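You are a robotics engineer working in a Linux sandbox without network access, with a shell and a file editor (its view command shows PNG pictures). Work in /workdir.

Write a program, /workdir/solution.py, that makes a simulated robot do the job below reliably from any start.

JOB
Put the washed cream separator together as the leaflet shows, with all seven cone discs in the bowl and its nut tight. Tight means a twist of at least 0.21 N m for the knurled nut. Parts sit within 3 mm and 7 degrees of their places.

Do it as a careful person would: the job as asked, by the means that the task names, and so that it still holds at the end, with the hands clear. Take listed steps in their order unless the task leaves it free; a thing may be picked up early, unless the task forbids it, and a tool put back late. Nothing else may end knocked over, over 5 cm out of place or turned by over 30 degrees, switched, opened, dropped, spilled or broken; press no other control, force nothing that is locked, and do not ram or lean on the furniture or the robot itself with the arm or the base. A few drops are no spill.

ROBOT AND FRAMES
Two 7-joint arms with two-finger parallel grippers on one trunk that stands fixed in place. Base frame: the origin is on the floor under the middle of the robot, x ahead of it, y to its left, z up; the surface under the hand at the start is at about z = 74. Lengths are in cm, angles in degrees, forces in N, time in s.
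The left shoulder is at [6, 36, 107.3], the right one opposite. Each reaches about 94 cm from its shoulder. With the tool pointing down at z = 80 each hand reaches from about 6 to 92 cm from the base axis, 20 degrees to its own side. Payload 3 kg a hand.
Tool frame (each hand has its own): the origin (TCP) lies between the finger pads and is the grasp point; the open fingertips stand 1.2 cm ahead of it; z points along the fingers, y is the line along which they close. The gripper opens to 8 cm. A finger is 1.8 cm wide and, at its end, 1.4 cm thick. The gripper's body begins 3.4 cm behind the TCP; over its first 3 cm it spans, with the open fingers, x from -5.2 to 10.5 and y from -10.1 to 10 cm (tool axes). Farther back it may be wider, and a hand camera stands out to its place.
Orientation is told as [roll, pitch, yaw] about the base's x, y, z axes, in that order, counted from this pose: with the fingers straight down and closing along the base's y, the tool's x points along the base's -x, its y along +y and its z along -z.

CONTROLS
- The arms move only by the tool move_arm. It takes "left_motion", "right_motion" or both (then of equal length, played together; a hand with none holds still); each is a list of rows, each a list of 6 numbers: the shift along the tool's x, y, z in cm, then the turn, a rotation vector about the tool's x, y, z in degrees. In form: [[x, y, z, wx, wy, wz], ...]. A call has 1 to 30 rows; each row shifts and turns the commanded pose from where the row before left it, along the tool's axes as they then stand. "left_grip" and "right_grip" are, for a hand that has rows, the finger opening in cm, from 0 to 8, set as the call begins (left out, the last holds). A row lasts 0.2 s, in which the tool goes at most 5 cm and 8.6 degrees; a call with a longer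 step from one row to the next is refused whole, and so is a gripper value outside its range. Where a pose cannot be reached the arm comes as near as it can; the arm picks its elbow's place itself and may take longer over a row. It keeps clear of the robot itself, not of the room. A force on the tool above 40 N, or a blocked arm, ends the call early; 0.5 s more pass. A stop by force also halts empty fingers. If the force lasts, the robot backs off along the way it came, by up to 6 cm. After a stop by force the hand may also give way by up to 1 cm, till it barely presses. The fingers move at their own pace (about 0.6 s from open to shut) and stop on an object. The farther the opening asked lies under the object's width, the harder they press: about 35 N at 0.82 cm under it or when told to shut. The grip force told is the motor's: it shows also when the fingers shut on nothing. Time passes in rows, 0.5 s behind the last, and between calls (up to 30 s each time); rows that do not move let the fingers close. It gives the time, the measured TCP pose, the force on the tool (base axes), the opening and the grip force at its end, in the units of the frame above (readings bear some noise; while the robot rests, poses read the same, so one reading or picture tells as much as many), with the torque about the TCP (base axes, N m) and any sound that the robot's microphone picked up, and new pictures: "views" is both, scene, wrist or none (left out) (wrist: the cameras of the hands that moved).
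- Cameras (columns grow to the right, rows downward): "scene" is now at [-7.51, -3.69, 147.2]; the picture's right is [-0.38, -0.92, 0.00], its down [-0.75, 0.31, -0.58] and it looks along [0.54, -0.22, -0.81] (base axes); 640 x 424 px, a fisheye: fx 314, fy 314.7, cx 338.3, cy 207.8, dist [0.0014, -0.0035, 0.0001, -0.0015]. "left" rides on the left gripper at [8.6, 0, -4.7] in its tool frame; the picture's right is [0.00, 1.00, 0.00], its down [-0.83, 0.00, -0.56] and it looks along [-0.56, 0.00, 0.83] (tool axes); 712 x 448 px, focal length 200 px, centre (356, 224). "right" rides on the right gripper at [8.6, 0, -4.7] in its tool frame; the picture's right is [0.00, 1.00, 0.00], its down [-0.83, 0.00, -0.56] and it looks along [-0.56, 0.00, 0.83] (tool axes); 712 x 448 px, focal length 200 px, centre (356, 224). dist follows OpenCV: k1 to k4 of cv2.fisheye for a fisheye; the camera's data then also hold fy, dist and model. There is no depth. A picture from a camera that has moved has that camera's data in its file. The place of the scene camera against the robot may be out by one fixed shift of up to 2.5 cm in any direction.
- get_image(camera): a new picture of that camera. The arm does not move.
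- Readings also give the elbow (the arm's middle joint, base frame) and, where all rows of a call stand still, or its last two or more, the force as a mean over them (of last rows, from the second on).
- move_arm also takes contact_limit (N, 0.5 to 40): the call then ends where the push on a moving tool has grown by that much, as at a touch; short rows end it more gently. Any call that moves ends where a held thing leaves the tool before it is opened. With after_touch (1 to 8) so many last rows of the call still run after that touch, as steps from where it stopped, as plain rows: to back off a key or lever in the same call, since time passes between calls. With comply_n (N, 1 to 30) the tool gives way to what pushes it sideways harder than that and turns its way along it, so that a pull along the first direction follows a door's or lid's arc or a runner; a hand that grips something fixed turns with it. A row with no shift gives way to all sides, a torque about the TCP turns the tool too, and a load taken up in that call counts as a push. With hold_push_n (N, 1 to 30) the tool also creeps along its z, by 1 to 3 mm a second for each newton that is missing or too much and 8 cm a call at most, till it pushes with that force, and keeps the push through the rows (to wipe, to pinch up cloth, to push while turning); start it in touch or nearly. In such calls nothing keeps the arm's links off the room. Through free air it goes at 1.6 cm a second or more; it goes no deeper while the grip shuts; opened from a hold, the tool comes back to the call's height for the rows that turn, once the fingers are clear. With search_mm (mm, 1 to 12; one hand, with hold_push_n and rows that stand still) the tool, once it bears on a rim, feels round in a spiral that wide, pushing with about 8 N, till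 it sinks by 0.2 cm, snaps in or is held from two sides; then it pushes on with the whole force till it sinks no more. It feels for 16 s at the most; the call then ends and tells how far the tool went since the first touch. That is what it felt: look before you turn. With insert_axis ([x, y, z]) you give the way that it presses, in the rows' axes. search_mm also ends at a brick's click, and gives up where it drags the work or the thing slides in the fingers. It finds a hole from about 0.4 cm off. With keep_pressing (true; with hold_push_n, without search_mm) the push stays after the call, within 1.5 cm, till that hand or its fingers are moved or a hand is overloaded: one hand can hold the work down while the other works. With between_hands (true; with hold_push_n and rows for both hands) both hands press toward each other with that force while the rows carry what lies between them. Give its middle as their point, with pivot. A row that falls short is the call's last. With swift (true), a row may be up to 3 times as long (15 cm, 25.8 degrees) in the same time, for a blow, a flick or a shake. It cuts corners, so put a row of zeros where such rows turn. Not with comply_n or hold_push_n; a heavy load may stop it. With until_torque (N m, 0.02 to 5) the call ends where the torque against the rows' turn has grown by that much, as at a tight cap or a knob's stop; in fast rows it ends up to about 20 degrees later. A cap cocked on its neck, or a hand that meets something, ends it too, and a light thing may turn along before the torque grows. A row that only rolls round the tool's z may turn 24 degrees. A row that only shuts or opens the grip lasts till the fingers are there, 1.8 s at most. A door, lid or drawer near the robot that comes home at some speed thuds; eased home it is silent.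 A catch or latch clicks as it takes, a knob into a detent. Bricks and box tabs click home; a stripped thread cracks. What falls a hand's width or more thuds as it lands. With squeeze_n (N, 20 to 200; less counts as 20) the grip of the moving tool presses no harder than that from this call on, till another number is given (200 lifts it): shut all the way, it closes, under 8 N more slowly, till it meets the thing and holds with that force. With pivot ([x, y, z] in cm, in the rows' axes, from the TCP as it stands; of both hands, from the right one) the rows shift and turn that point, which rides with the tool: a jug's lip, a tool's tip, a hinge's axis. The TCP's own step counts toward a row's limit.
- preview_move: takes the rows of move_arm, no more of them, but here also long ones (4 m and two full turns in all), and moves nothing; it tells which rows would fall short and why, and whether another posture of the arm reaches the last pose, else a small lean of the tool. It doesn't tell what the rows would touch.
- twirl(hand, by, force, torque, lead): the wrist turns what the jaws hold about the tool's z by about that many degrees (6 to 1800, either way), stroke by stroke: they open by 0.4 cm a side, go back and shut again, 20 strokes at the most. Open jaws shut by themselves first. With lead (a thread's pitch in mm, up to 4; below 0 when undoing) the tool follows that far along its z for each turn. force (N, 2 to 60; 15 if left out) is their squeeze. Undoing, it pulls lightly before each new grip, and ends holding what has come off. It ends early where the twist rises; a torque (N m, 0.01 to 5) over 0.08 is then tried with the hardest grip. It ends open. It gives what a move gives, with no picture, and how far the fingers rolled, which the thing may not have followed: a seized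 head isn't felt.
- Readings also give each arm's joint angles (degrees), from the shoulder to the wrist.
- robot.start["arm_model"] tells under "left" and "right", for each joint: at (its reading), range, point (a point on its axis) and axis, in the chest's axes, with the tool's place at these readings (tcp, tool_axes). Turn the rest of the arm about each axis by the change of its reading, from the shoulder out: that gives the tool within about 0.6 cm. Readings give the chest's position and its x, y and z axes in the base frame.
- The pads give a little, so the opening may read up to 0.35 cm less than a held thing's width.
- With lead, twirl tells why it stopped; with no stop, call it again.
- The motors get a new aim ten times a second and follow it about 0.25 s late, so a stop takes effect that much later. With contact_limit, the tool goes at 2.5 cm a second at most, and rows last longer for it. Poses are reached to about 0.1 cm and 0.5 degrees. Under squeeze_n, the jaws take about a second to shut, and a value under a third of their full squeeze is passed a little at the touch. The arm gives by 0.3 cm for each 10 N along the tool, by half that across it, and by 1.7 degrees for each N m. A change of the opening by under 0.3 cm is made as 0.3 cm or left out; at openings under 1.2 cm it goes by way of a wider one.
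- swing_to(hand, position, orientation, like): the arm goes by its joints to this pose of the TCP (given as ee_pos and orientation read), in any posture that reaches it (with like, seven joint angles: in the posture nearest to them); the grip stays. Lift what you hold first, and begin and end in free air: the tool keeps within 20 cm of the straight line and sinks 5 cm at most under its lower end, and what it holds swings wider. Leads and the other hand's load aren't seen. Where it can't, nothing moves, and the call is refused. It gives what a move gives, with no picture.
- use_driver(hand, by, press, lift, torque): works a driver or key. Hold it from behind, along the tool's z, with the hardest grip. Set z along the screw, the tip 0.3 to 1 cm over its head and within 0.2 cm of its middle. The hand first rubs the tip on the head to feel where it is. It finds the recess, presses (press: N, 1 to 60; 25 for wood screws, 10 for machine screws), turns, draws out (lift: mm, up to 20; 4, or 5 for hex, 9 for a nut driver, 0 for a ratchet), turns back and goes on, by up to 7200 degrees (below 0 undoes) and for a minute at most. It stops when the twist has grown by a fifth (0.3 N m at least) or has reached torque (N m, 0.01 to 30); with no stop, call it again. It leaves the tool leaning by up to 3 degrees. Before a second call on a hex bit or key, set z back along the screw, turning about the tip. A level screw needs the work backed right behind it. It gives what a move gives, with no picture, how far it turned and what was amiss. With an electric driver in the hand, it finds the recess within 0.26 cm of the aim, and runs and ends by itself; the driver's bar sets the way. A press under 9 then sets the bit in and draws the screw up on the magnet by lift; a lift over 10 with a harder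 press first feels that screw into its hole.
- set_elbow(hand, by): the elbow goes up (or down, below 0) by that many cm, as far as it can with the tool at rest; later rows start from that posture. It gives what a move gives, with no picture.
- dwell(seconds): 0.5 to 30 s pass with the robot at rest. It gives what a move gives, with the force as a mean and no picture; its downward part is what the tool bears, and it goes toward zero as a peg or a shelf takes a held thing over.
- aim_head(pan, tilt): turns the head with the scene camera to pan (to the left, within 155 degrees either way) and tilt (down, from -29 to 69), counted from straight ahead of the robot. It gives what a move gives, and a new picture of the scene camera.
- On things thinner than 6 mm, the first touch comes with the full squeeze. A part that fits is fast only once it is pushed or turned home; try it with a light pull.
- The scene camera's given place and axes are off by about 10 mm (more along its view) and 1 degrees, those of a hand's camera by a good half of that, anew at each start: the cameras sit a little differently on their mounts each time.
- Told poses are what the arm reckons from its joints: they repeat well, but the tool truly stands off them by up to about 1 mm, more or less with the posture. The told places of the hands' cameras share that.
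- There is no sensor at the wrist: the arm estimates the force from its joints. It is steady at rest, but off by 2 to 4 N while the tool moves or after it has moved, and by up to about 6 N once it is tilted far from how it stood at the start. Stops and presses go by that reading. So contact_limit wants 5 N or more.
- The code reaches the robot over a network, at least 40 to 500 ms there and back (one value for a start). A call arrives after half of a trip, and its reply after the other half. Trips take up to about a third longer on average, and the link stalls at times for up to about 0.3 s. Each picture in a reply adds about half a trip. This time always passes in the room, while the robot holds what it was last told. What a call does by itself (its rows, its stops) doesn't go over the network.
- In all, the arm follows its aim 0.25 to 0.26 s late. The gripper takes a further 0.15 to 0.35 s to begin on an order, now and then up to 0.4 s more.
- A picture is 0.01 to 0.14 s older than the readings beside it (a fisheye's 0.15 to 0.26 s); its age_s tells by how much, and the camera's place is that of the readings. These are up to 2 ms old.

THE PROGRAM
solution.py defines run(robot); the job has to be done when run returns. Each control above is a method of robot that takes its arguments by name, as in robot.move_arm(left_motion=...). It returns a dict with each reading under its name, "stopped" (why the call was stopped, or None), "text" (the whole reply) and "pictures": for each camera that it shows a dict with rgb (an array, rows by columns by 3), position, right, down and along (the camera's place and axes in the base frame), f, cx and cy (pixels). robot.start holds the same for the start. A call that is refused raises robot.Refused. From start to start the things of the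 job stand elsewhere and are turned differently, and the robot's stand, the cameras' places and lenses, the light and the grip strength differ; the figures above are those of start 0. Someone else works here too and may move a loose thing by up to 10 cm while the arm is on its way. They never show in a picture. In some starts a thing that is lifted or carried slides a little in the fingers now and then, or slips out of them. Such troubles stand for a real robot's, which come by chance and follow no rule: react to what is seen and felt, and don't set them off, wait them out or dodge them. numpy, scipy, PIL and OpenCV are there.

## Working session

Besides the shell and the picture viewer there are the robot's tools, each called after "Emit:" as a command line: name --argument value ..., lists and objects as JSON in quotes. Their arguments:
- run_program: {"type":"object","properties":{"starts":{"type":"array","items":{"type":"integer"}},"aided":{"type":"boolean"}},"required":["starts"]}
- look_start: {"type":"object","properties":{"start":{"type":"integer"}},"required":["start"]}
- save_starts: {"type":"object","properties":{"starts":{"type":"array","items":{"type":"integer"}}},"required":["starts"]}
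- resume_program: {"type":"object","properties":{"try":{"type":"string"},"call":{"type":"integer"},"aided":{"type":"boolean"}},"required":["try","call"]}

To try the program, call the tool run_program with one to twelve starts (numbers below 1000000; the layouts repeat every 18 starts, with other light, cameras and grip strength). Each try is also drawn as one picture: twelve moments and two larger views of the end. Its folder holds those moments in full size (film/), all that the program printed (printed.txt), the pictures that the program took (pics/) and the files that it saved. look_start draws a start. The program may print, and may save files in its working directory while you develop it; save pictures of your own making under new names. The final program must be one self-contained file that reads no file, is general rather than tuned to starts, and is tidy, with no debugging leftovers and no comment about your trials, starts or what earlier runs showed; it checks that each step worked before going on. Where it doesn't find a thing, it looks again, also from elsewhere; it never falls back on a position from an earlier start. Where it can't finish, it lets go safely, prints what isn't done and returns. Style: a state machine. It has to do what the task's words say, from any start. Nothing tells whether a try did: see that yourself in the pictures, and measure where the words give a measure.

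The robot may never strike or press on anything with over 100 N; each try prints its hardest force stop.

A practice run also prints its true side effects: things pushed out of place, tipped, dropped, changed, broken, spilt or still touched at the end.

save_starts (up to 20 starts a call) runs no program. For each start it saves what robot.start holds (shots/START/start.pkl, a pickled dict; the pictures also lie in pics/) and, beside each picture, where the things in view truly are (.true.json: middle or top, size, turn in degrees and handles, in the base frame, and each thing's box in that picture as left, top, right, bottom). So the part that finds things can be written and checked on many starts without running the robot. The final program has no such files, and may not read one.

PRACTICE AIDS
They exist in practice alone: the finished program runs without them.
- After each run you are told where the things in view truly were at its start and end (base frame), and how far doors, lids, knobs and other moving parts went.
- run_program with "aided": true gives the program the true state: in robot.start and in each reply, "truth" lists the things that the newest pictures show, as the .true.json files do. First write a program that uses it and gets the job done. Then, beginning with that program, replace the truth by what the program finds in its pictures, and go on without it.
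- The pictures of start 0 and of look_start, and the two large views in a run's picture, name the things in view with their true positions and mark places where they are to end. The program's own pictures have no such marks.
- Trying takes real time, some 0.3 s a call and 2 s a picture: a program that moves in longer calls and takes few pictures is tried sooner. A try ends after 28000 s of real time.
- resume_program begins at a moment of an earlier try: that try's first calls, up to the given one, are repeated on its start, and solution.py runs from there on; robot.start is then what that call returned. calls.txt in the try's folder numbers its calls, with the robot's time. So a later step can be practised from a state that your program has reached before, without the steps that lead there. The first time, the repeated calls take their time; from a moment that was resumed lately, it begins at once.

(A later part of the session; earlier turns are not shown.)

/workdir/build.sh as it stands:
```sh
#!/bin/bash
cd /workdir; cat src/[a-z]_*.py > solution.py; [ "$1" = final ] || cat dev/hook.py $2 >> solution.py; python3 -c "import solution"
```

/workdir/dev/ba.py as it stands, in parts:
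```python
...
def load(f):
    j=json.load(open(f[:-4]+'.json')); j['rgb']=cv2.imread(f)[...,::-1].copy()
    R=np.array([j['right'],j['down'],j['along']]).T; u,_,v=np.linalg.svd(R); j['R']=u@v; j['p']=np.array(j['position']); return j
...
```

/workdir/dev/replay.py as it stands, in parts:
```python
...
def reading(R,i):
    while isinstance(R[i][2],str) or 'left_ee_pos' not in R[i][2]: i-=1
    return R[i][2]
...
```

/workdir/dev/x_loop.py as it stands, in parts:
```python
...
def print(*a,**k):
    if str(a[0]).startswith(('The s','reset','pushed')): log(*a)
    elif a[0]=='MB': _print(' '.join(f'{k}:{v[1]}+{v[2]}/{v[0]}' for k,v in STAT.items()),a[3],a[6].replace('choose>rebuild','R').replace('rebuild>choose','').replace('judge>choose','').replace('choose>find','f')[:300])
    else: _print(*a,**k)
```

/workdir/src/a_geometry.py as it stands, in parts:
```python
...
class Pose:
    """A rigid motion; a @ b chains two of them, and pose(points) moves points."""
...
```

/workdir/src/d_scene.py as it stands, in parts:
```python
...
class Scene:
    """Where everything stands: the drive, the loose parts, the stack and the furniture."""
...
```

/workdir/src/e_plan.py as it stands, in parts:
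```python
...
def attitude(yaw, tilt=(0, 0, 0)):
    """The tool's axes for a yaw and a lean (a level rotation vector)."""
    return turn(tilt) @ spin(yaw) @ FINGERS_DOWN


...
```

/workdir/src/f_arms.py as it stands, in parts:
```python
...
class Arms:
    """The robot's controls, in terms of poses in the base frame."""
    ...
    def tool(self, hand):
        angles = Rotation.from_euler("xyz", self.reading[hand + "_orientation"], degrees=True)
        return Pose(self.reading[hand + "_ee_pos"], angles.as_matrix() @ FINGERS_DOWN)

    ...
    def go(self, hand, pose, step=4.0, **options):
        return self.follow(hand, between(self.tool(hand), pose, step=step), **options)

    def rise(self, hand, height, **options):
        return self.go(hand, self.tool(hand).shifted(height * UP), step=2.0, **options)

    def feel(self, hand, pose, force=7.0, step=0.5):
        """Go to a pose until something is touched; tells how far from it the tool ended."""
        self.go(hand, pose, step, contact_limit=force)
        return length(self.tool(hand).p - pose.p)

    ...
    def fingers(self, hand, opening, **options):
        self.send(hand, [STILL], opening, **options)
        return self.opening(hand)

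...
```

```bash
cd /workdir && cat src/e_plan.py
```

```text
# ---------------------------------------------------------------------------- planning

UPPER_ARM, FOREARM, HAND_LENGTH, WRIST_OFFSET = 32.66, 39.28, 20.7, 8.8
ROLL_MIDDLE = {"left": -45.0, "right": 45.0}
ROLL_RANGE = 164.0
PALM_DEPTH = 3.4
AWKWARD = 17.0
FALLEN = 60.0
PITCHES = [0] + [way * pitch for pitch in (8, 16, 23, 29, 34, 39, 45, 52, 58, 64, 70)
                 for way in (-1, 1)]
YAWS = np.arange(0, 360, 7.5)

# Balls (x, y, z, radius) that cover the hand, in the tool's frame.
FINGER_BALLS = np.vstack([lattice([-0.6, 0.6], [0.3, 1.05], [0.9], [0.33]),
                          lattice([-0.45, 0.45], [0.45, 1.2], [0.2, -0.5], [0.5]),
                          [[0, 1.6, -1.6, 0.95], [0, 2.2, -2.6, 1.0]]])
BODY_BALLS = np.vstack([lattice([-0.9, 0.9], span(8.8, 1.76), [-4.7], [1.4]),
                        lattice([0], span(7, 3.5), [-7.5], [3.3]),
                        [[-3.8, 0, -5, 1.7], [5, 0, -7.5, 2], [8.8, 0, -6, 2.8],
                         [0, 0, -13, 5], [0, 0, -20, 5.5]]])

# How a part is held: the point between the pads (radius, height), how far ahead of the TCP
# it lies, the lowest height of the fingertips, and the openings before, during and after.
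Grip = namedtuple("Grip", "style radius height depth floor before width after")
GRIPS = {
    "base": [Grip("across", 0, 7.4, 0, 0, 5, 1.56, 3.5)],
    "ring": [Grip("inside", 0, 0.25, 0.95, -1, 1.3, 2.07, 1.75),
             Grip("wall", 2.75, 0.25, 0.95, -1, 1.8, 0.32, 1.5)],
    "disc": [Grip("across", 0, 0.2, 0.5, -1, 6.5, 5.34, 6.6)],
    "neck": [Grip("across", 0, 0.2, 0.5, -1, 6.5, 5.34, 6.6)],
    "hood": [Grip("across", 0, 5.55, 0.6, 4.95, 6, 3.37, 5.5)],
    "nut": [Grip("across", 0, 0.7, 0.7, 0.2, 4.2, 2.62, 4.2)],
    "milk": [Grip("channel", 8.0, 3.0, 0, 0, 3.6, 1.8, 3.2),
             Grip("wall", 4.85, 5.2, 0.3, 4.2, 1.9, 0.32, 1.5)],
    "cream": [Grip("channel", 7.2, 2.6, 0, 0, 3.6, 1.8, 3.2),
              Grip("wall", 4.83, 3.9, 0.4, 3.3, 1.4, 0.32, 1.3)],
    "chamber": [Grip("wall", 4.84, 2.8, 0.1, 1.6, 1.9, 0.32, 1.3)],
    "float": [Grip("across", 0, 1.0, 0.75, 0.5, 6.4, 4.87, 5.4),
              Grip("across", 0.5, 1.1, 0.85, 0.7, 6.4, 4.87, 5.4)],
    "vat": [Grip("wall", 6.75, 5.4, 0, 4.1, 2.4, 0.32, 1.8)],
    "stopper": [Grip("across", 0, 6.8, 0.2, 0, 4, 1.65, 3.2)],
    "stopped vat": [Grip("across", 0, 7.7, 0.2, 0, 4, 1.65, 3.2)],
}
RING_PINCH = Grip("across", 0, 0.35, 0.65, -1, 7.3, 5.5, 7.3)
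Plan = namedtuple("Plan", "cost hand grip hold pick place goal tips", defaults=(None, None, False))
Posture = namedtuple("Posture", "stretch gap bend twist roll balls")


def shoulder(hand):
    return np.array([6, 36 * SIDE[hand], 107.3])


def attitude(yaw, tilt=(0, 0, 0)):
    """The tool's axes for a yaw and a lean (a level rotation vector)."""
    return turn(tilt) @ spin(yaw) @ FINGERS_DOWN


def posture(hand, p, R):
    """The arm for each of the tool's poses, with the elbow up.

    Gives the wrist's distance from the shoulder and the level part of it, the wrist's three
    angles, and balls that cover the wrist and the forearm.
    """
    back = -R[:, :, 2]
    flange = p + HAND_LENGTH * back
    wrist = flange + WRIST_OFFSET * unit(shoulder(hand) - flange)
    for _ in range(4):
        home = shoulder(hand) - wrist
        stretch = length(home)
        cosine = (FOREARM ** 2 + stretch ** 2 - UPPER_ARM ** 2) / (2 * FOREARM * stretch)
        rise = np.arcsin(home[:, 2] / stretch) + np.arccos(np.clip(cosine, -1, 1)) + 0.211
        forearm = heading(bearing(home)) * np.cos(rise)[:, None] + np.sin(rise)[:, None] * UP
        hinge = unit(np.cross(back, forearm))
        inward = np.cross(hinge, back)
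        wrist = flange + WRIST_OFFSET * inward
    bend = np.degrees(np.arccos((back * forearm).sum(1))) * np.sign((inward * home)[:, :2].sum(1))
    twist = np.degrees(np.arccos(np.clip((hinge * unit(np.cross(UP, home))).sum(1), -1, 1)))
    roll = np.degrees(np.arctan2((R[:, :, 0] * hinge).sum(1), (R[:, :, 0] * inward).sum(1)))
    roll = ROLL_MIDDLE[hand] + wrap(roll - ROLL_MIDDLE[hand])
    centres = np.stack([wrist, wrist + 7 * hinge, wrist - 7 * hinge, wrist + 9 * forearm,
                        wrist + 18 * forearm], 1)
    balls = np.insert(centres, 3, 5.8, axis=2)
    return Posture(stretch, length(home[:, :2]), bend, twist, roll, balls)


def carried(balls, p, R):
    """Balls of the tool's frame in the base frame, for each of the tool's poses."""
    centres = balls[:, :3] @ np.swapaxes(R, 1, 2) + p[:, None]
    return np.insert(centres, 3, balls[:, 3], axis=2)


def finger_balls(opening):
    one = FINGER_BALLS + [0, opening / 2, 0, 0]
    return np.vstack([one, one * [1, -1, 1, 1]])


def arm_costs(hand, p, R):
    """How awkward each of the tool's poses is for the arm; infinite where it is out of reach."""
    stretch, gap, bend, twist, roll, _ = posture(hand, p, R)
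    spare = ROLL_RANGE - abs(roll - ROLL_MIDDLE[hand])
    costs = (4 * ramp(stretch, 64, 71) ** 2 + 8 * ramp(stretch, 70.8, 71.6)
             + 4 * ramp(gap, 20, 17) ** 2 + 4 * ramp(bend, 35, 12) ** 2 + 8 * ramp(bend, 12, 4)
             + 6 * ramp(twist, 45, 85) ** 2 + 4 * ramp(spare, 55, 12) ** 2 + (roll / 200) ** 2)
    barred = (stretch > 71.6) | (gap < 17.3) | (bend < 4) | (twist > 85) | (spare < 12)
    return np.where(barred, np.inf, costs)


def pose_costs(hand, p, R, opening, columns, rise=0.0):
    """How awkward or tight each of the tool's poses is; infinite where it can't be taken."""
    costs = np.full(len(p), np.inf)
    ok = (R[:, 2, 2] < -0.3) & (over_table(carried(BODY_BALLS, p, R)) > 0.3)
    if ok.any():
        costs[ok] = (arm_costs(hand, p[ok], R[ok]) + arm_costs(hand, p[ok] + rise * UP, R[ok])
                     + 4 * ramp(-SIDE[hand] * p[ok, 1], 8, 30))
    ok = np.isfinite(costs)
    if ok.any():
        body = np.hstack([carried(BODY_BALLS, p[ok], R[ok]), posture(hand, p[ok], R[ok]).balls])
        room = np.minimum(clearance(body, columns).min(1), over_table(body))
        gap = clearance(carried(finger_balls(opening), p[ok], R[ok]), columns).min(1)
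        costs[ok] += np.where((room < 0.3) | (gap < 0.05), np.inf,
                              8 * ramp(room, 2, 0.3) ** 2 + 8 * ramp(gap, 0.7, 0) ** 2)
    return costs


def over_table(balls):
    """Height of the lowest of each set of balls over the table."""
    return (balls[..., 2] - balls[..., 3]).min(-1) - TABLE


def touches(balls, p, R, things):
    """For each of the tool's poses, whether the balls that it carries touch any of the things."""
    columns = [row for thing in things for row in columns_of(thing)]
    return clearance(carried(balls, p, R), columns).min(1) < 0


def hold_of(grip, pitch, flip):
    """The tool's pose in the frame of the part that it holds."""
    R = attitude(flip + (90 if grip.style == "wall" else 180)) @ turn([0, pitch, 0])
    p = np.array([grip.radius, 0, grip.height]) - grip.depth * R[:, 2]
    return Pose(p + max(0, grip.floor - lowest_tip(Pose(p, R), 0)) * UP, R)


def fits_hand(shape, grip, hold):
    """Whether a part in a hold keeps clear of the hand, but for the pads."""
    balls = np.vstack([BODY_BALLS, finger_balls(grip.after)])
    return (shape.distance(hold(balls[:, :3])) > balls[:, 3] - 0.1).all()


def lowest_tip(tool, opening):
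    return tool(lattice([-0.9, 0.9], np.array([-1, 1]) * (opening / 2 + 1.35), [1.2]))[:, 2].min()


def round_about(pose, hold, yaws):
    """The tool's poses for a hold at several yaws round a part."""
    turned = pose.R @ spin(yaws)
    return pose.p + turned @ hold.p, turned @ hold.R


def release_pose(kind, goal, hold):
    """Where a part is let go: at its goal, or above it where the palm would meet the post."""
    if kind in THREADED and goal.p[2] > TABLE + 6:
        return goal.shifted(max(0, POST_TOP + 0.3 - PALM_DEPTH - (goal @ hold).p[2]) * UP)
    return goal


def cheapest_first(plans):
    return sorted((plan for plan in plans if np.isfinite(plan.cost)), key=lambda plan: plan.cost)


class Planner:
    """The ways in which one thing of a scene can be moved."""

    def __init__(self, scene, thing, grips=None):
        self.scene, self.thing, self.kind = scene, thing, thing.kind
        self.grips = grips or GRIPS[thing.kind]
        if thing.pose.tilt > FALLEN:
            self.grips = [grip._replace(depth=max(grip.depth, 0.65), before=grip.width + 1.15)
                          for grip in self.grips]
        elif scene.on_stack(thing.pose):
            self.grips = [grip._replace(before=min(grip.before, grip.after)) for grip in self.grips]
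        self.around = scene.columns([other for other in scene.loose if other is not thing])
        self.everything = scene.columns(scene.others(thing))
        self.stack = [other for other in scene.stack if other is not thing]

    def costs(self, hand, pose, hold, yaws, opening):
        """How awkward a hold is at each of the yaws round the thing at a pose."""
        p, R = round_about(pose, hold, yaws)
        fingers = finger_balls(opening)
        if self.scene.on_stack(pose):
            barred = touches(np.vstack([BODY_BALLS, fingers]), p, R, self.stack)
            return np.where(barred, np.inf, pose_costs(hand, p, R, opening, self.around, 10))
        blocked = self.scene.ground(p) - TABLE - over_table(carried(fingers, p, R))
        p = p + np.outer(np.maximum(blocked + 0.15, 0), UP)
        costs = pose_costs(hand, p, R, opening, self.everything, 10)
        return np.where(blocked > 0.85, np.inf, costs)

    def transfers(self, goal, pitches=PITCHES):
        """Ways to take the thing and set it down at a goal."""
        kind, start, plans = self.kind, self.thing.pose, []
        second_best = 1.5 * AWKWARD if kind in SPOUT_YAW and self.scene.on_stack(goal) else 3
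        for pitch, hand, (rank, grip) in itertools.product(pitches, HANDS, enumerate(self.grips)):
            yaws = np.zeros(1) if grip.style == "channel" else YAWS
            if kind in SPOUT_YAW and grip.style == "wall":
                yaws = yaws[abs(wrap(yaws)) > 35]
            slant = abs(wrap(pitch, 180))
            price = (slant / 11) ** 2 + slant / 8 + rank * second_best
            if len(plans) > 3 and price > cheapest_first(plans)[3].cost:
                continue
            for flip in (0, 180) if grip.style == "wall" else (0,):
                hold = hold_of(grip, pitch, flip)
                picking = self.costs(hand, start, hold, yaws, grip.before)
                if np.isinf(picking).all() or not fits_hand(self.thing.shape, grip, hold):
                    continue
                end = release_pose(kind, goal, hold)
                placing = self.costs(hand, end, hold, yaws, grip.after)
                if kind == "base" and self.scene.on_stack(goal):
                    placing = (placing + np.roll(placing, 6) + np.roll(placing, -6)) / 3
                costs = price + picking[:, None] + placing
                if kind in SPOUT_YAW:
                    costs[~np.eye(len(yaws), dtype=bool)] = np.inf
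                i, j = np.unravel_index(costs.argmin(), costs.shape)
                if np.isfinite(costs[i, j]):
                    first, last = Pose(R=spin(yaws[i])) @ hold, Pose(R=spin(yaws[j])) @ hold
                    plans.append(Plan(costs[i, j], hand, grip, first, start @ first, end @ last,
                                      goal))
        return cheapest_first(plans)

    def cost_at_step(self, step, pose):
        """How awkward it will be to bring the thing from a pose to its seat at a later step."""
        future = Planner(self.scene.at_step(step, self.thing), Thing(self.kind, pose))
        return min((plan.cost for plan in future.transfers(self.scene.seat(step))), default=np.inf)

    def stands(self):
        """Where the thing can be put by: the stopper in its holder, the others on the table."""
        return [self.scene.holder] if self.kind == "stopper" else self.free_poses(margin=1.5)

    def free_poses(self, margin):
        """Poses in which the thing would be clear of everything, the handiest first."""
        scene, radius = self.scene, self.thing.shape.radius
        spots = scene.drive.pose(lattice(np.arange(-18, 19, 2), span(50, 2), [0]))
        spots = spots[scene.on_table(spots, radius + 2.5 + margin)]
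        room = clearance(np.insert(spots, 3, radius, axis=1), self.everything)
        reach = np.min([length(spots - shoulder(hand)) for hand in HANDS], 0)
        merit = (np.minimum(room, 7) - 0.12 * length(spots - self.thing.pose.p)
                 - 6 * ramp(reach, 70, 85))
        merit[room < margin] = -np.inf
        while np.isfinite(merit.max()):
            spot = spots[merit.argmax()]
            merit[length(spots - spot) < 7] = -np.inf
            for yaw in range(0, 360, 45) if self.kind in SPOUT_YAW else (0,):
                pose = Pose(spot, spin(yaw))
                footprint = balls_of(Thing(self.kind, pose)) * [1, 1, 0, 1] + [0, 0, TABLE, 0]
                if clearance(footprint, self.everything).min() > 1:
                    yield pose

    def detours(self, step):
        """Ways to move the thing to a free spot from which it is easy to take at its step."""
        plans = []
        for pose in self.stands() if self.transfers(self.thing.pose) else ():
            ways = self.transfers(pose)[:3]
            later = self.cost_at_step(step, pose) if ways else np.inf
            plans += [plan._replace(cost=plan.cost + later) for plan in ways if later < AWKWARD]
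            if len(plans) >= 12:
                break
        return cheapest_first(plans)

    def slanted_holds(self):
        """The holds on the thing, at all pitches, in which it fits the hand."""
        holds = [hold_of(self.grips[0], pitch, 0) for pitch in range(-180, 180, 4)]
        return [hold for hold in holds if fits_hand(self.thing.shape, self.grips[0], hold)]

    def slanted_picks(self):
        """Ways to take a fallen thing as it lies, without a goal yet."""
        grip, start, picks = self.grips[0], self.thing.pose, []
        for hand, hold in itertools.product(HANDS, self.slanted_holds()):
            costs = self.costs(hand, start, hold, YAWS, grip.before)
            costs += 30 * round_about(start, hold, YAWS)[1][:, 2, 1] ** 2
            first = Pose(R=spin(YAWS[costs.argmin()])) @ hold
            picks.append(Plan(costs.min(), hand, grip, first, start @ first))
        return cheapest_first(picks)

    def shifts(self, goal):
        """Ways to take a tilted thing as it lies and shift it to a goal without turning it."""
        plans = []
        for pick in self.slanted_picks():
            cost = self.costs(pick.hand, goal, pick.hold, span(5, 5), pick.grip.after).max()
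            cost += pick.cost - pick.pick.tilt / 10
            plans.append(pick._replace(cost=cost, place=goal @ pick.hold, goal=goal))
        return cheapest_first(plans)

    def leanings(self, picks, spot, tilt, later=0.0):
        """The picks, completed so that the thing leans at a spot and the pads are level.

        Later costs, if any, are given for each of the yaws towards which it may lean.
        """
        rest, plans = self.thing.shape.resting(turn([0, tilt, 0])), []
        for pick, side in itertools.product(picks, (-90, 90)):
            leaning = rest @ Pose(R=spin(side - bearing(pick.hold.R[:, 1])))
            costs = later + self.costs(pick.hand, spot, leaning @ pick.hold, YAWS, pick.grip.after)
            goal = spot @ Pose(R=spin(YAWS[costs.argmin()])) @ leaning
            plans.append(pick._replace(cost=pick.cost + costs.min(), place=goal @ pick.hold,
                                       goal=goal))
        return cheapest_first(plans)[:2]

    def turnovers(self):
        """Ways to set a fallen thing on its edge, from where it tips back onto its foot."""
        if self.kind == "stopper":
            return
        picks = sorted(self.slanted_picks(), key=lambda pick: pick.cost - pick.hold.tilt)[:8]
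        spots = list(itertools.islice(self.free_poses(margin=4), 6))
        for tilt in range(16, int(min(101, self.thing.pose.tilt - 45)), 7):
            plans = [plan for spot in spots for plan in self.leanings(picks, spot, tilt)]
            yield from (plan._replace(tips=tilt > 42) for plan in cheapest_first(plans)[:4])

    def relays(self):
        """Ways to move a fallen thing, as it lies, to where it can be taken more from its top."""
        tilt = min(FALLEN_TILTS.get(self.kind, (90, 180)),
                   key=lambda tilt: abs(tilt - self.thing.pose.tilt))
        rest, picks = self.thing.shape.resting(turn([0, tilt, 0])), self.slanted_picks()[:12]
        plans, opening = [], self.grips[0].before
        for spot in itertools.islice(self.free_poses(margin=4), 6):
            later = np.min([self.costs(hand, spot, rest @ hold, YAWS, opening) + 180 - hold.tilt
                            for hand in HANDS for hold in self.slanted_holds()], 0)
            plans += self.leanings(picks, spot, tilt, later)
        return cheapest_first(plans)

    def set_downs(self, plan, hold):
        """Ways to put the thing, which is in the hand, down on a free spot."""
        yaws = np.zeros(1) if self.kind in SPOUT_YAW else YAWS
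        for pose in self.stands():
            costs = self.costs(plan.hand, pose, hold, yaws, plan.grip.after)
            if costs.min() < AWKWARD / 2:
                place = pose @ Pose(R=spin(yaws[costs.argmin()])) @ hold
                yield plan._replace(place=place, goal=pose)

    def presses(self):
        """Hands and poses that put the shut fingertips on the thing, where it stands highest."""
        pose, shape = self.thing.pose, self.thing.shape
        if self.kind == "stopper":
            sides = [(pose(shape.height * UP), unit(shoulder(hand) - pose.p)) for hand in HANDS]
        else:
            yaws = bearing(pose.R[2]) + span(30 if pose.tilt > 4 else 150, 30)
            sides = [(pose(2.75 * heading(yaw) + 0.4 * UP), pose.R @ heading(yaw)) for yaw in yaws]
        options, ways = lattice(range(0, 360, 15), [0, 12, 24, 36]), []
        for hand, (point, outward) in itertools.product(HANDS, sides):
            R = attitude(options[:, 0], options[:, 1:] * unit(np.cross(UP, outward)))
            p = point - 1.2 * R[:, :, 2]
            costs = pose_costs(hand, p, R, 0, self.around, 10) + (options[:, 1] / 8) ** 2
            costs[touches(BODY_BALLS, p - UP, R, self.stack)
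                  | touches(finger_balls(0), p + UP, R, self.stack)] = np.inf
            ways.append((costs.min(), hand, Pose(p[costs.argmin()], R[costs.argmin()])))
        return [way[1:] for way in sorted(ways, key=lambda way: way[0]) if np.isfinite(way[0])]


def balls_of(thing):
    """Small balls round the foot and the top of a thing."""
    shape = thing.shape
    points = [shape.circle(r, z, 1.5)[:, :3] for r in (shape.radius / 2, shape.radius)
              for z in (0, shape.height)]
    if thing.kind in SPOUT_YAW:
        points.append(lattice([6, 7.5, 9, 10.4], [-0.9, 0.9], [1.3]))
    return np.insert(thing.pose(np.vstack(points)), 3, 0.1, axis=1)


def viewpoints(scene, hand, target, distances, yaws):
    """Poses, well clear of everything, from which a hand looks at a target; the easiest first."""
    outward = unit(np.cross(target - shoulder(hand), UP))
    yaws, leans, distances = lattice(yaws, [-30, -20, -10, 0, 10, 20, 30, 42], distances).T
    R = attitude(yaws, np.outer(leans, outward))
    p = target - (R @ LENS(np.outer(distances, UP))[..., None])[..., 0]
    columns = [(*row[:6], row[6] + 2.5, -np.inf, row[8]) for row in scene.columns(scene.things)]
    costs = (pose_costs(hand, p - 2 * UP, R, 8, columns, rise=4)
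             + (leans / 10) ** 2 + abs(yaws - yaws.mean()) / 60 + distances / 4)
    return [Pose(p[i], R[i]) for i in np.argsort(costs)[:4] if np.isfinite(costs[i])]
```

```bash
cd /workdir && cat > /tmp/fs.py <<'E'
import glob,pickle,re,numpy as np
n=0
for f in sorted(glob.glob('runs/0[3-6]*/rec.pkl')):
    try: R=pickle.load(open(f,'rb'))
    except Exception as e: continue
    n+=1
    for i,(name,k,r) in enumerate(R):
        if isinstance(r,dict) and r.get('stopped') and 'as much as was asked' not in r['stopped'] and name!='twirl':
            h=k.get('hand') or ('left' if 'left_motion' in k else 'right')
            rows=k.get(h+'_motion',[])
            print(f[5:-8],i,name,len(rows),k.get(h+'_grip'),k.get('contact_limit'),np.round(r[h+'_ee_pos'],1),r[h+'_gripper_width'],r['stopped'][:150])
print(n)
E
python3 /tmp/fs.py | cut -c1-230 | awk '{print}' | tail -70
```

```text
030_start82 265 move_arm 24 None None [ 39.7 -39.6  94.1] 0.0 stopped in row 12 (right hand): the held thing left the tool; the commanded pose is now the measured one
030_start85 37 move_arm 26 None None [ 61.1 -30.8  82.5] 0.0 stopped in row 11 (right hand): the held thing left the tool; the commanded pose is now the measured one
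030_start90 193 move_arm 24 None None [59.2 36.  95.7] 0.0 stopped in row 7 (left hand): the held thing left the tool; the commanded pose is now the measured one
035_start100 65 move_arm 13 None None [69.9 -1.8 88.6] 0.0 stopped in row 4 (left hand): the held thing left the tool; the commanded pose is now the measured one
035_start95 256 move_arm 30 None None [ 59.8 -21.2  84.4] 0.0 stopped in row 4 (right hand): the held thing left the tool; the commanded pose is now the measured one
035_start99 356 move_arm 24 None None [82.9 22.1 90.9] 0.0 stopped in row 5 (left hand): the held thing left the tool; the commanded pose is now the measured one
036_start0 339 move_arm 13 None 8 [ 66.3 -11.7  82.4] 0.09 stopped in row 13 (right hand): the force on the tool passed its limit at 40 N (the readings are from after the stop); the commanded pose is now the m
036_start12 97 move_arm 14 None 8 [ 65.5 -19.4  82.2] 0.42 stopped in row 10 (right hand): the force on the tool passed its limit at 40 N (the readings are from after the stop); the commanded pose is now the m
038_start108 206 move_arm 18 None None [54.4 -6.8 87.6] 0.0 stopped in row 6 (left hand): the held thing left the tool; the commanded pose is now the measured one
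038_start108 291 move_arm 17 None None [ 57.3 -28.3  93.6] 0.0 stopped in row 9 (right hand): the held thing left the tool; the commanded pose is now the measured one
038_start108 336 move_arm 23 None None [ 67.  -24.3  93.9] 0.0 stopped in row 17 (right hand): the held thing left the tool; the commanded pose is now the measured one
042_start126 136 move_arm 26 None None [ 74.9 -34.1  98.6] 0.0 stopped in row 12 (right hand): the held thing left the tool; the commanded pose is now the measured one
049_start112 91 move_arm 26 None None [ 65.2 -39.6  94. ] 0.0 stopped in row 17 (right hand): the held thing left the tool; the commanded pose is now the measured one
049_start131 106 move_arm 20 None None [ 53.9 -17.9  95. ] 3.12 stopped in row 12 (right hand): the held thing left the tool; the commanded pose is now the measured one
062_start112 103 move_arm 18 None None [ 70.1 -39.6  87.7] 0.0 stopped in row 5 (right hand): the held thing left the tool; the commanded pose is now the measured one
065_start135 53 move_arm 11 None None [ 75.2 -19.7  89.2] 0.0 stopped in row 6 (right hand): the held thing left the tool; the commanded pose is now the measured one
066_start135 254 move_arm 17 None None [ 65.9 -23.7 101.4] 0.0 stopped in row 4 (right hand): the held thing left the tool; the commanded pose is now the measured one
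066_start138 268 move_arm 19 None None [ 62.4 -23.5 101.5] 0.0 stopped in row 4 (right hand): the held thing left the tool; the commanded pose is now the measured one
066_start138 273 move_arm 11 8.0 None [ 57.5 -17.8  98.2] 8.0 stopped in row 10 (right hand): the force on the tool passed its limit at 48 N (the readings are from after the stop); the commanded pose is now the m
066_start140 454 dwell 0 None None [ 31.9 -45.9 108.2] 7.98 stopped (left hand): the force on the tool passed its limit at 40 N (the readings are from after the stop); the commanded pose is now the measured one
066_start15 292 dwell 0 None None [ 51.  -16.9  99.3] 1.7 stopped (right hand): the force on the tool passed its limit at 40 N (the readings are from after the stop); the commanded pose is now the measured on
067_start128 52 move_arm 1 0.0 None [57.8 44.4 80.2] 3.34 stopped in row 1 (left hand): the force on the tool passed its limit at 40 N (the readings are from after the stop); the commanded pose is now the mea
067_start139 199 dwell 0 None None [ 50.9 -16.9  99.1] 1.68 stopped (right hand): the force on the tool passed its limit at 40 N (the readings are from after the stop); the commanded pose is now the measured on
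067_start143 100 move_arm 29 None None [ 49.1 -22.6  94.6] 0.0 stopped in row 10 (right hand): the held thing left the tool; the commanded pose is now the measured one
067_start15 434 dwell 0 None None [ 51.1 -17.   99.1] 1.7 stopped (right hand): the force on the tool passed its limit at 40 N (the readings are from after the stop); the commanded pose is now the measured on
110
```

```bash
cd /workdir && cat > /tmp/fl.py <<'E'
import glob,pickle,re,numpy as np,collections
C=collections.Counter()
for f in sorted(glob.glob('runs/0[3-6]*/rec.pkl')):
    try: R=pickle.load(open(f,'rb'))
    except Exception as e: continue
    for i,(name,k,r) in enumerate(R):
        if name!='move_arm' or not isinstance(r,dict): continue
        h='left' if 'left_motion' in k else 'right'
        if k.get(h+'_grip')==5.4 and len(k[h+'_motion'])==1 and r[h+'_ee_pos'][2]>90 and R[i-1][1].get(h+'_grip') is None and isinstance(R[i-1][2],dict) and R[i-1][2].get(h+'_gripper_width',0)<5:
            o=[]
            for j in range(i-1,i+3):
                q=R[j][2]
                if isinstance(q,dict) and h+'_ee_pos' in q and R[j][0]=='move_arm': o.append(f"w{q[h+'_gripper_width']:.2f} F{np.linalg.norm(q[h+'_ft_force']):.0f}")
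            two=len(R[i+1][1].get(h+'_motion',[]))==1
            C[two]+=1
            if two: print(f[5:-8],i,r[h+'_ee_pos'][2],np.round(r[h+'_orientation']),' | '.join(o))
print(C)
E
python3 /tmp/fl.py | tail -30
cat > solution.py <<'E'
def run(robot):
    print(robot.start["text"][:1500])
    print(robot.start["stopped"])
E
```

```text
Counter({False: 133})
```

Emit:
resume_program --try "068_start152" --call 354 --aided true

```text
start 152: the program ran to its end; ended at 845 s after 0 calls; force stops 1, the hardest at 214 N; side effects: separator chamber is still touched; picture: runs/069_start152/film.png
truly, at the start (base frame, cm): bowl base middle [89.7, 26.2, 78.6], turned 70.0 degrees; rubber ring middle [77.3, 22.7, 76.1], turned -106.0 degrees; cone disc middle [62.3, 36.6, 77.0], turned -92.0 degrees; cone disc middle [62.1, 29.4, 77.0], turned -92.0 degrees; cone disc middle [61.8, 22.2, 77.0], turned -92.0 degrees; cone disc middle [61.6, 15.0, 77.0], turned -92.0 degrees; cone disc middle [54.8, 36.9, 77.0], turned -92.0 degrees; cone disc middle [54.5, 29.7, 77.0], turned -92.0 degrees; cone disc middle [54.2, 22.5, 77.0], turned -92.0 degrees; necked disc middle [54.0, 15.3, 77.4], turned -92.0 degrees; bowl hood middle [87.5, 1.6, 77.0], turned -84.0 degrees; milk spout middle [75.9, -16.6, 76.8], turned 95.0 degrees; cream spout middle [58.4, -16.5, 76.2], turned -76.0 degrees; float chamber middle [61.1, -38.5, 75.7], turned -9.0 degrees; float middle [61.0, -2.4, 74.8], turned -133.0 degrees; milk vat middle [93.9, -36.2, 77.1], turned 162.0 degrees
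truly, at the end (base frame, cm): bowl base middle [71.0, -2.0, 84.6], turned -4.0 degrees; rubber ring middle [71.0, -1.9, 81.6], turned -178.0 degrees; cone disc middle [71.0, -2.0, 84.1], turned -142.0 degrees; cone disc middle [71.0, -2.0, 83.3], turned -90.0 degrees; cone disc middle [71.0, -1.9, 83.7], turned -106.0 degrees; cone disc middle [71.0, -2.0, 82.9], turned -90.0 degrees; cone disc middle [71.0, -2.1, 85.3], turned 90.0 degrees; cone disc middle [71.0, -2.1, 84.9], turned 136.0 degrees; cone disc middle [71.0, -2.0, 84.5], turned 143.0 degrees; necked disc middle [71.0, -2.1, 86.1], turned -104.0 degrees; bowl hood middle [71.0, -2.1, 84.9], turned -159.0 degrees; milk spout middle [69.7, 0.1, 82.7], turned 122.0 degrees; cream spout middle [68.6, -2.3, 87.1], turned -171.0 degrees; float chamber middle [71.1, -1.8, 90.3], turned 68.0 degrees; float middle [71.1, -1.7, 90.5], turned -107.0 degrees; milk vat middle [93.9, -36.2, 77.1], turned 162.0 degrees
t: 845.3
left_ee_pos: [32.01, 45.89, 108.15]
left_orientation: [0.2, -0.1, 0.1]
left_ft_force: [-0.5, -0.5, 0.1]
left_mean force: [0.47, 0.04, 1.03]
left_wrist_torque: [0.05, -0.09, -0.07]
left_gripper_width: 4.22
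left_gripper_force: 0.2
left_joint angles: [-142.4, 75.4, 136.5, 157.0, -42.1, 92.4, 22.0]
left_elbow: [-13.61, 58.2, 120.98]
right_ee_pos: [70.85, -2.09, 91.65]
right_orientation: [-0.8, -15.7, 45.3]
right_ft_force: [-1.1, -1.2, 2.6]
right_mean force: [-0.77, -1.27, 4.71]
right_wrist_torque: [0.14, 0.04, -0.06]
right_gripper_width: 5.37
right_gripper_force: 0.2
right_joint angles: [-107.4, -55.2, 120.4, 91.4, 64.7, 53.5, -52.0]
right_elbow: [21.28, -11.1, 121.89]
right joints allow a turn about the tool's z of: [170.0, -170.0]
chest position: [-0.01, -0.01, 107.3]
chest axes: [[1.0, 0.0, 0.0], [0.0, 1.0, 0.0], [0.0, 0.0, 1.0]]
head pan, tilt: [-1.0, 41.4]
stops so far: 1, the hardest at 214 N
stopped in row 1 (right hand): the force on the tool passed its limit at 214 N (the readings are from after the stop); the commanded pose is now the measured one
stopped in row 1 (right hand): the force on the tool passed its limit at 214 N (the readings are from after the stop); the commanded pose is now the measured one
```

```bash
cd /workdir; sed -n 95,196p src/b_shapes.py
```

```text
            if z1 - z0 < 0.35 or r0 + r1 == 0:
                continue
            cosine = (r0 + (r1 - r0) / (z1 - z0) * (eye[2] - z0)) / distance
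            if abs(cosine) < 0.9:
                for way in heading(yaw + np.degrees(np.arccos(cosine)) * np.array([-1, 1])):
                    edges.append(self.line((r0 + 0.003) * way + z0 * UP,
                                           (r1 + 0.003) * way + z1 * UP,
                                           self.GAP * length(eye) / distance))
        edges = np.vstack(edges)
        edges = edges[~self.hides(edges[:, :3], eye)]
        return edges[:, :3], edges[:, 3:]


def wire_shape(colour, lines, skin):
    """A shape that has only straight edges, and some points of its surface with their normals."""
    shape = Shape(colour, [(0, 0), (0.5, 0), (0, 0.1)], lines)
    shape.skin = skin
    return shape


def leaflet():
    """The leaflet, which leans back from the middle of its lower edge."""
    left, right, rise = np.array([[0, 21.05, 0.47], [0, -21.05, 0.47], [15, 0, 26]])
    ends = [(left, right), (left, left + rise), (right, right + rise), (left + rise, right + rise)]
    return wire_shape("pale", [(a, b, ALL_ROUND) for a, b in ends],
                      lattice([1], span(19, 1), [2.2], [-0.87], [0], [0.5]))


def plate(x, y, top):
    """Edges of a rectangular plate."""
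    corners = np.array([(x, y, 0), (-x, y, 0), (-x, -y, 0), (x, -y, 0)])
    sides = list(zip(corners, np.roll(corners, 1, 0)))
    return ([(a + top * UP, b + top * UP, ALL_ROUND) for a, b in sides]
            + [(a, b, unit(a + b) - 0.3 * UP) for a, b in sides])


def channel(top):
    """Edges of a spout's channel, which slopes away along x."""
    end, low = top - 0.52, top - 1.83
    lines = [((5, y, top), (10.37, y, end), ALL_ROUND) for y in (-0.9, -0.63, 0.63, 0.9)]
    for y in (-0.9, 0.9):
        lines += [((5, y, top - 1.3), (10.37, y, low), (0, y, -0.15)),
                  ((10.37, y, end), (10.37, y, low), (0, y, -0.15))]
    return lines + [((10.37, -0.9, low), (10.37, 0.9, low), (1, 0, 0)),
                    ((10.37, -0.6, low + 0.3), (10.37, 0.6, low + 0.3), (1, 0, 0))]


SKIRT = [(5.1, 0.8), (5.1, 0), (5.39, 0, RIM), (5.39, 0.98, RIM), (5, 0.98)]
SHAPES = {
    "leaflet": leaflet(),
    "drive": Shape("pale", [(0, 0.6), (5.71, 0.6), (4.79, 4.38), (4.88, 4.9), (5, 4.9),
                            (5, 6.5, RIM), (4.49, 6.6, RIM), (4.49, 5.65, RIM), (0.92, 5.7),
                            (0.91, 6, RIM), (0, 6)], plate(6.2, 6.6, 0.6)),
    "base": Shape("pale", [(0, 0), (1.2, 0), (1.2, 0.7), (3.25, 0.71, RIM), (3.28, 1.38, RIM),
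                           (2.43, 1.38), (2.43, 1.68, RIM), (1.18, 3.34, RIM), (0.8, 3.34),
                           (0.8, 8.9), (0.6, 9.2, RIM), (0, 9.2)]),
    "ring": Shape("orange", [(3, 0, RIM), (3, 0.5, RIM), (2.5, 0.5, RIM), (2.5, 0, RIM)]),
    "disc": Shape("pale", [(2.5, 0), (2.7, 0.22, RIM), (1.23, 1.72, RIM), (0.86, 1.7, RIM)]),
    "neck": Shape("yellow", [(2.5, 0), (2.7, 0.2, RIM), (1.24, 1.71, RIM), (1.24, 2.61, RIM),
                             (0.86, 2.6, RIM), (0.86, 1.7)]),
    "hood": Shape("pale", [(3.19, 0, RIM), (3.19, 3.41, RIM), (1.69, 4.91, RIM),
                           (1.69, 6.11, RIM), (0.87, 6.11, RIM), (0.87, 5.6), (2.9, 3.3),
                           (2.9, 0, RIM)]),
    "nut": Shape("yellow", [(1.36, 0, RIM), (1.36, 1.2, RIM), (0.83, 1.2, RIM), (0.83, 0)]),
    "milk": Shape("blue", SKIRT + [(5, 5.6, RIM), (4.69, 5.69, RIM), (4.69, 1), (3.8, 1),
                                   (3.75, 3.24), (3.66, 3.24, RIM), (3.66, 0.8)], channel(3.75)),
    "cream": Shape("yellow", SKIRT + [(4.97, 4.39, RIM), (4.69, 4.41, RIM), (4.69, 1), (3.7, 1),
                                      (2.6, 3.16), (2.42, 3.16, RIM), (3.6, 0.8)], channel(3.1)),
    "chamber": Shape("pale", SKIRT + [(4.98, 3.33, RIM), (4.69, 3.43, RIM), (4.69, 1.01, RIM),
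                                      (0.57, 1.05, RIM), (0.57, 0.7)]),
    "float": Shape("red", [(0, 0), (2.3, 0), (2.5, 0.2, RIM), (2.5, 1.4, RIM), (2.3, 1.6, RIM),
                           (0, 1.6)]),
    "vat": Shape("pale", [(5.1, 0.8), (5.1, 0), (5.42, 0, RIM), (5.22, 0.91, RIM),
                          (6.92, 3.55, RIM), (6.9, 6.19, RIM), (6.61, 6.21, RIM), (6.6, 3.7),
                          (4.89, 1.06, RIM), (1, 1.1), (1, 2.36, RIM), (0.6, 2.37, RIM),
                          (0.6, 0.7)]),
    "stopper": Shape("black", [(0, 0), (0.5, 0.1, RIM), (0.58, 1.55), (0.8, 1.6, RIM),
                               (0.8, 1.85, RIM), (0.4, 2.35), (0.4, 5.75), (0.85, 5.8, RIM),
                               (0.85, 7.45, RIM), (0, 7.6)]),
}
SHAPES["stopped vat"] = Shape("pale", [*SHAPES["vat"].corners[:-2], *(
    (r, z + 0.9, *rim) for r, z, *rim in SHAPES["stopper"].corners[3:]), (0, 0.8)])
CHANNELS = {kind: wire_shape(SHAPES[kind].colour, channel(top),
                             lattice(np.arange(6.5, 10, 0.5), [0], [top - 0.8], [0], [0], [1]))
            for kind, top in (("milk", 3.75), ("cream", 3.1))}

# The leaflet's steps, each with the height over the table at which the part's foot is set.
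STEPS = ([("base", 6.0), ("ring", 7.4)] + [("disc", 8.05 + 0.4 * i) for i in range(7)]
         + [("neck", 10.85), ("hood", 7.9), ("nut", 14.85), ("milk", 5.9), ("cream", 10.9),
            ("chamber", 14.6), ("float", 15.7), ("vat", 17.3), ("stopper", 18.2)])
SPOUT_YAW = {"milk": 135.0, "cream": -135.0}
RACK_HEIGHT = {"ring": 1.9, "disc": 2.1, "neck": 2.1, "stopper": 1.1}
FALLEN_TILTS = {"base": (108,), "disc": (39, 180), "neck": (39, 135), "hood": (90, 180),
                "stopper": (90,)}
THREADED = ("ring", "disc", "neck")
CASINGS = ("milk", "cream", "chamber", "vat", "stopped vat")
REVERSIBLE = ("ring", "nut", "float")
BOARD = 1.0
WALL_TOP = 300.0
POST_TOP = TABLE + 15.2
```

```bash
cd /workdir && cat > solution.py <<'E'
import numpy as np
def run(robot):
    r=robot.start; print(r["right_ee_pos"],r["right_orientation"],r["right_gripper_width"])
    robot.get_image(camera="right")
    r=robot.aim_head(pan=-2,tilt=36)
    # look with the left hand from the side
    from scipy.spatial.transform import Rotation as Ro
    print(r["left_ee_pos"])
E
ls runs/069_start152 runs/069_start152/pics; ls dev; sed -n 1,80p src/c_vision.py
```

```text
runs/069_start152:
calls.txt
film
film.png
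printed.txt
solution.py
arm_data.py
ba.py
cal_truth.py
crop.py
drops.py
dump.py
ed.py
finds
fit0.py
fits
flo.py
flo2.py
flo3.py
flo4.py
flo5.py
grab.py
grab2.py
hook.py
lib0.py
mont.py
mounts.pkl
odd.py
old
pushes.pkl
rec.py
replay.py
rerun.py
s1.pkl
scene0.pkl
scene1.pkl
scene10.pkl
scene11.pkl
scene12.pkl
scene13.pkl
scene14.pkl
scene15.pkl
scene16.pkl
scene17.pkl
scene2.pkl
scene3.pkl
scene4.pkl
scene5.pkl
scene6.pkl
scene7.pkl
scene8.pkl
scene9.pkl
show.py
snaps
stop
t1.py
t2.py
t3.py
t4.py
t_fall.py
t_front.py
t_front2.py
t_plan.py
t_push.py
t_reb.py
t_ring.py
t_scene.py
t_search.py
t_stop.py
t_up.py
tl.py
tour.py
tour_bowl.py
tw.py
unused.py
use.py
verify.py
vis0.py
x_drop.py
x_fall.py
x_flat.py
x_float.py
x_float2.py
x_float3.py
x_hit.py
x_loop.py
x_nut.py
x_p0.py
x_p1.py
x_p2.py
x_p3.py
x_p4.py
x_p5.py
x_push.py
x_rev.py
x_ring.py
x_stop.py
# ---------------------------------------------------------------------------- pictures

LENS = Pose([8.57, 0, -4.76], turn([0, -34.2, 0]) @ spin(90))
FINGER_BLOCKS = [
    np.vstack([lattice([-0.85, 0.85], [0.1, 1.35], [1.15]),
               lattice([-0.85, 0.85], [0.1, 1.75], [-0.7])]),
    np.vstack([lattice([-0.85, 0.85], [0.9, 1.75], [-0.7]),
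               lattice([-0.85, 0.85], [1.9, 3.1], [-2.5]), lattice([-1, 1], [1.3, 3], [-4.5])])]
PALM_BLOCK = lattice([-2, 2.4], [-11, 11], [-3.4, -7])
NO_SHIFT = np.zeros((1, 3))
PACKING = 100


def pack(image):
    """An image of small numbers in half the memory."""
    return (image * PACKING).round().astype(np.int16)


def sample(image, pixels):
    """A packed image's values between its pixels; zero outside it."""
    flat = pixels.reshape(-1, 2)
    padded = np.zeros(((len(flat) // 512 + 1) * 512, 2), np.float32)
    padded[:len(flat)] = flat
    values = cv2.remap(image, padded.reshape(-1, 512, 2), None, cv2.INTER_LINEAR)
    values = values.reshape(len(padded), -1)[:len(flat)] / np.float32(PACKING)
    return values.reshape(pixels.shape[:-1] + image.shape[2:])


def ramp(value, zero, one):
    return np.clip((value - zero) / (one - zero), 0, 1)


def tint(rgb, colour):
    """How well each pixel fits a colour, from 0 to 1."""
    red, green, blue = cv2.split(rgb.astype(np.float32))
    warm, gold = np.log((red + 8) / (green + 8)), np.log((green + 8) / (blue + 8))
    bright = np.maximum(red, np.maximum(green, blue))
    if colour == "yellow":
        return ramp(gold - warm, 0.2, 0.45)
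    if colour == "blue":
        return ramp(gold, 0.03, -0.1)
    if colour == "red":
        return ramp(warm - gold, 0.15, 0.35)
    if colour == "orange":
        return (ramp(warm, 0.53, 0.68) * ramp(abs(warm - gold - 0.12), 0.57, 0.42)
                * ramp(bright, 70, 100))
    if colour == "black":
        return ramp(bright, 125, 90) * ramp(warm + gold, 0.9, 0.65) * ramp(gold, -0.1, 0)
    return ramp(warm + gold, 0.8, 0.55) * ramp(warm + gold, -0.3, -0.1) * ramp(bright, 55, 85)


class Offset:
    """A small unknown shift and turn, with the spread expected of each of its six numbers."""

    def __init__(self, spread):
        self.spread = np.array(spread, float)
        self.value = np.zeros(6)

    @property
    def pose(self):
        return Pose(self.value[:3], turn(self.value[3:]))


class Thing:
    """A shape at a guessed pose, which pictures correct by an offset within a frame."""

    def __init__(self, kind, pose, spread=(1, 1, 0.02, 0.1, 0.1, 5), frame=None):
        self.kind, self.shape = kind, SHAPES[kind]
        self.guess, self.frame = pose, frame or Pose(pose.p)
        self.offset = Offset(spread)
        self.pose = pose
        self.score = 0.0

    def update(self):
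        self.pose = self.frame @ self.offset.pose @ self.frame.inverse() @ self.guess

    @property
    def middle(self):
        return self.pose(self.shape.height / 2 * UP)
ls: cannot access 'runs/069_start152/pics': No such file or directory
```

```bash
cd /workdir && cat > dev/x_gap.py <<'E'
def run(robot):
    A=Arms(robot,Scene()); h='right'
    def T():
        t=robot.get_image(camera=h)['truth']
        return {x['name']:x for x in t}
    A.rise(h,3); t=T(); c=np.array(t['float chamber']['centre'],float); print(c,t['float']['centre'])
    for z in (92.9,92.6,92.3,92.0,91.8,91.6,91.4):
        A.go(h,Pose([c[0],c[1],94.5],attitude(45)),step=1,grip=5.3)
        A.feel(h,Pose([c[0],c[1],z],attitude(45)),step=.3); A.fingers(h,5.3)
        o=[]
        for w in np.arange(5.6,7.5,.3):
            g=A.fingers(h,w); g=A.fingers(h,w); o.append(f"{w:.1f}:{g:.2f}/{A.reading[h+'_gripper_force']:.0f}")
            if A.reading['stopped']: o.append(A.reading['stopped'][:80])
            if g<w-.15 or A.reading[h+'_gripper_force']>5: break
        p=A.tool(h).p; A.fingers(h,5.3); A.rise(h,3); t=T(); c=np.array(t['float chamber']['centre'],float)
        print(z,p,' '.join(o),c,t['float']['centre'])
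E
./build.sh final; cat dev/x_gap.py >> solution.py
```

```text
(no output)
```

Emit:
resume_program --try "068_start152" --call 354 --aided true

```text
start 152: the program ran to its end; ended at 935 s after 80 calls; force stops 1, the hardest at 214 N; side effects: none; picture: runs/070_start152/film.png
truly, at the start (base frame, cm): bowl base middle [89.7, 26.2, 78.6], turned 70.0 degrees; rubber ring middle [77.3, 22.7, 76.1], turned -106.0 degrees; cone disc middle [62.3, 36.6, 77.0], turned -92.0 degrees; cone disc middle [62.1, 29.4, 77.0], turned -92.0 degrees; cone disc middle [61.8, 22.2, 77.0], turned -92.0 degrees; cone disc middle [61.6, 15.0, 77.0], turned -92.0 degrees; cone disc middle [54.8, 36.9, 77.0], turned -92.0 degrees; cone disc middle [54.5, 29.7, 77.0], turned -92.0 degrees; cone disc middle [54.2, 22.5, 77.0], turned -92.0 degrees; necked disc middle [54.0, 15.3, 77.4], turned -92.0 degrees; bowl hood middle [87.5, 1.6, 77.0], turned -84.0 degrees; milk spout middle [75.9, -16.6, 76.8], turned 95.0 degrees; cream spout middle [58.4, -16.5, 76.2], turned -76.0 degrees; float chamber middle [61.1, -38.5, 75.7], turned -9.0 degrees; float middle [61.0, -2.4, 74.8], turned -133.0 degrees; milk vat middle [93.9, -36.2, 77.1], turned 162.0 degrees
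truly, at the end (base frame, cm): milk spout middle [69.7, 0.2, 82.7], turned 122.0 degrees; cream spout middle [68.6, -2.2, 87.1], turned -172.0 degrees; float chamber middle [71.1, -1.9, 90.3], turned 69.0 degrees; float middle [71.0, -1.8, 90.5], turned -106.0 degrees; milk vat middle [93.9, -36.2, 77.1], turned 162.0 degrees; vat stopper middle [79.2, 29.3, 78.9], turned -106.0 degrees; small draining board middle [77.0, 21.6, 75.3], turned -106.0 degrees; draining board middle [58.2, 26.0, 76.2], turned -92.0 degrees; separator leaflet middle [105.9, 6.4, 87.3], turned -89.0 degrees
[71.1 -1.8 90.3] [71.1, -1.7, 90.5]
92.9 [71.09 -1.71 92.84] 5.6:5.67/0 5.9:5.97/0 6.2:6.27/0 6.5:6.40/0 6.8:6.46/0 [71.  -1.8 90.3] [70.9, -1.7, 90.5]
92.6 [70.97 -1.74 92.57] 5.6:5.46/0 5.9:5.86/0 6.2:6.16/0 6.5:6.38/0 6.8:6.44/0 [71.  -1.8 90.3] [70.9, -1.7, 90.5]
92.3 [71.01 -1.81 92.36] 5.6:5.43/0 [71.  -1.8 90.3] [70.9, -1.7, 90.5]
92.0 [71.06 -1.76 92.  ] 5.6:5.43/0 [71.  -1.8 90.3] [70.9, -1.7, 90.5]
91.8 [71.03 -1.72 91.85] 5.6:5.43/0 [71.  -1.8 90.3] [70.9, -1.7, 90.5]
91.6 [70.98 -1.74 91.51] 5.6:5.43/0 [71.  -1.8 90.3] [70.9, -1.7, 90.5]
91.4 [70.97 -1.78 91.51] 5.6:5.45/0 5.9:5.94/0 6.2:6.19/0 6.5:6.23/0 [71.1 -1.9 90.3] [71.0, -1.8, 90.5]
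```

```bash
cd /workdir && cat > solution.py <<'E'
def run(robot):
    r=robot.start
    print([r["right_"+k] for k in ("ee_pos","orientation","ft_force","wrist_torque","gripper_width","gripper_force")],r["stopped"])
E
```

```text
(no output)
```

Emit:
resume_program --try "068_start144" --call 289 --aided true

```text
start 144: the program ran to its end; ended at 751 s after 0 calls; force stops 0; side effects: separator chamber is still touched; separator float is still touched; picture: runs/071_start144/film.png
truly, at the start (base frame, cm): bowl base middle [80.5, -8.8, 78.6], turned 111.0 degrees; rubber ring middle [77.5, 14.2, 76.1], turned -61.0 degrees; cone disc middle [64.1, 23.9, 77.0], turned -108.0 degrees; cone disc middle [61.8, 17.0, 77.0], turned -108.0 degrees; cone disc middle [59.5, 10.2, 77.0], turned -108.0 degrees; cone disc middle [57.3, 3.4, 77.0], turned -108.0 degrees; cone disc middle [56.8, 26.3, 77.0], turned -108.0 degrees; cone disc middle [54.6, 19.4, 77.0], turned -108.0 degrees; cone disc middle [52.3, 12.6, 77.0], turned -108.0 degrees; necked disc middle [50.1, 5.7, 77.4], turned -108.0 degrees; bowl hood middle [59.2, 36.0, 77.0], turned 12.0 degrees; milk spout middle [76.2, -28.6, 76.8], turned -152.0 degrees; cream spout middle [57.3, -28.6, 76.2], turned -104.0 degrees; float chamber middle [62.6, -48.4, 75.7], turned 15.0 degrees; float middle [44.6, -14.8, 74.8], turned -1.0 degrees; milk vat middle [83.7, -47.9, 77.1], turned -72.0 degrees
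truly, at the end (base frame, cm): bowl base middle [66.0, -7.0, 84.6], turned 86.0 degrees; rubber ring middle [66.0, -7.0, 81.6], turned -84.0 degrees; cone disc middle [65.9, -7.0, 83.3], turned -98.0 degrees; cone disc middle [66.0, -7.0, 83.7], turned -99.0 degrees; cone disc middle [65.9, -7.0, 84.1], turned -122.0 degrees; cone disc middle [66.0, -6.9, 82.9], turned -99.0 degrees; cone disc middle [66.0, -7.0, 84.9], turned -100.0 degrees; cone disc middle [66.0, -7.1, 85.3], turned -114.0 degrees; cone disc middle [65.9, -7.0, 84.5], turned -99.0 degrees; necked disc middle [66.0, -7.1, 86.1], turned -107.0 degrees; bowl hood middle [66.0, -7.0, 84.9], turned -33.0 degrees; milk spout middle [64.2, -5.3, 82.7], turned 135.0 degrees; cream spout middle [64.1, -8.7, 87.1], turned -135.0 degrees; float chamber middle [66.0, -7.0, 90.3], turned 0.0 degrees; float middle [65.9, -7.0, 90.5], turned -8.0 degrees; milk vat middle [83.7, -47.9, 77.1], turned -72.0 degrees
[[65.98, -6.93, 91.49], [0.3, 8.0, 22.8], [1.3, 1.3, 2.9], [-0.17, 0.12, -0.11], 4.89, 21.8] None
```

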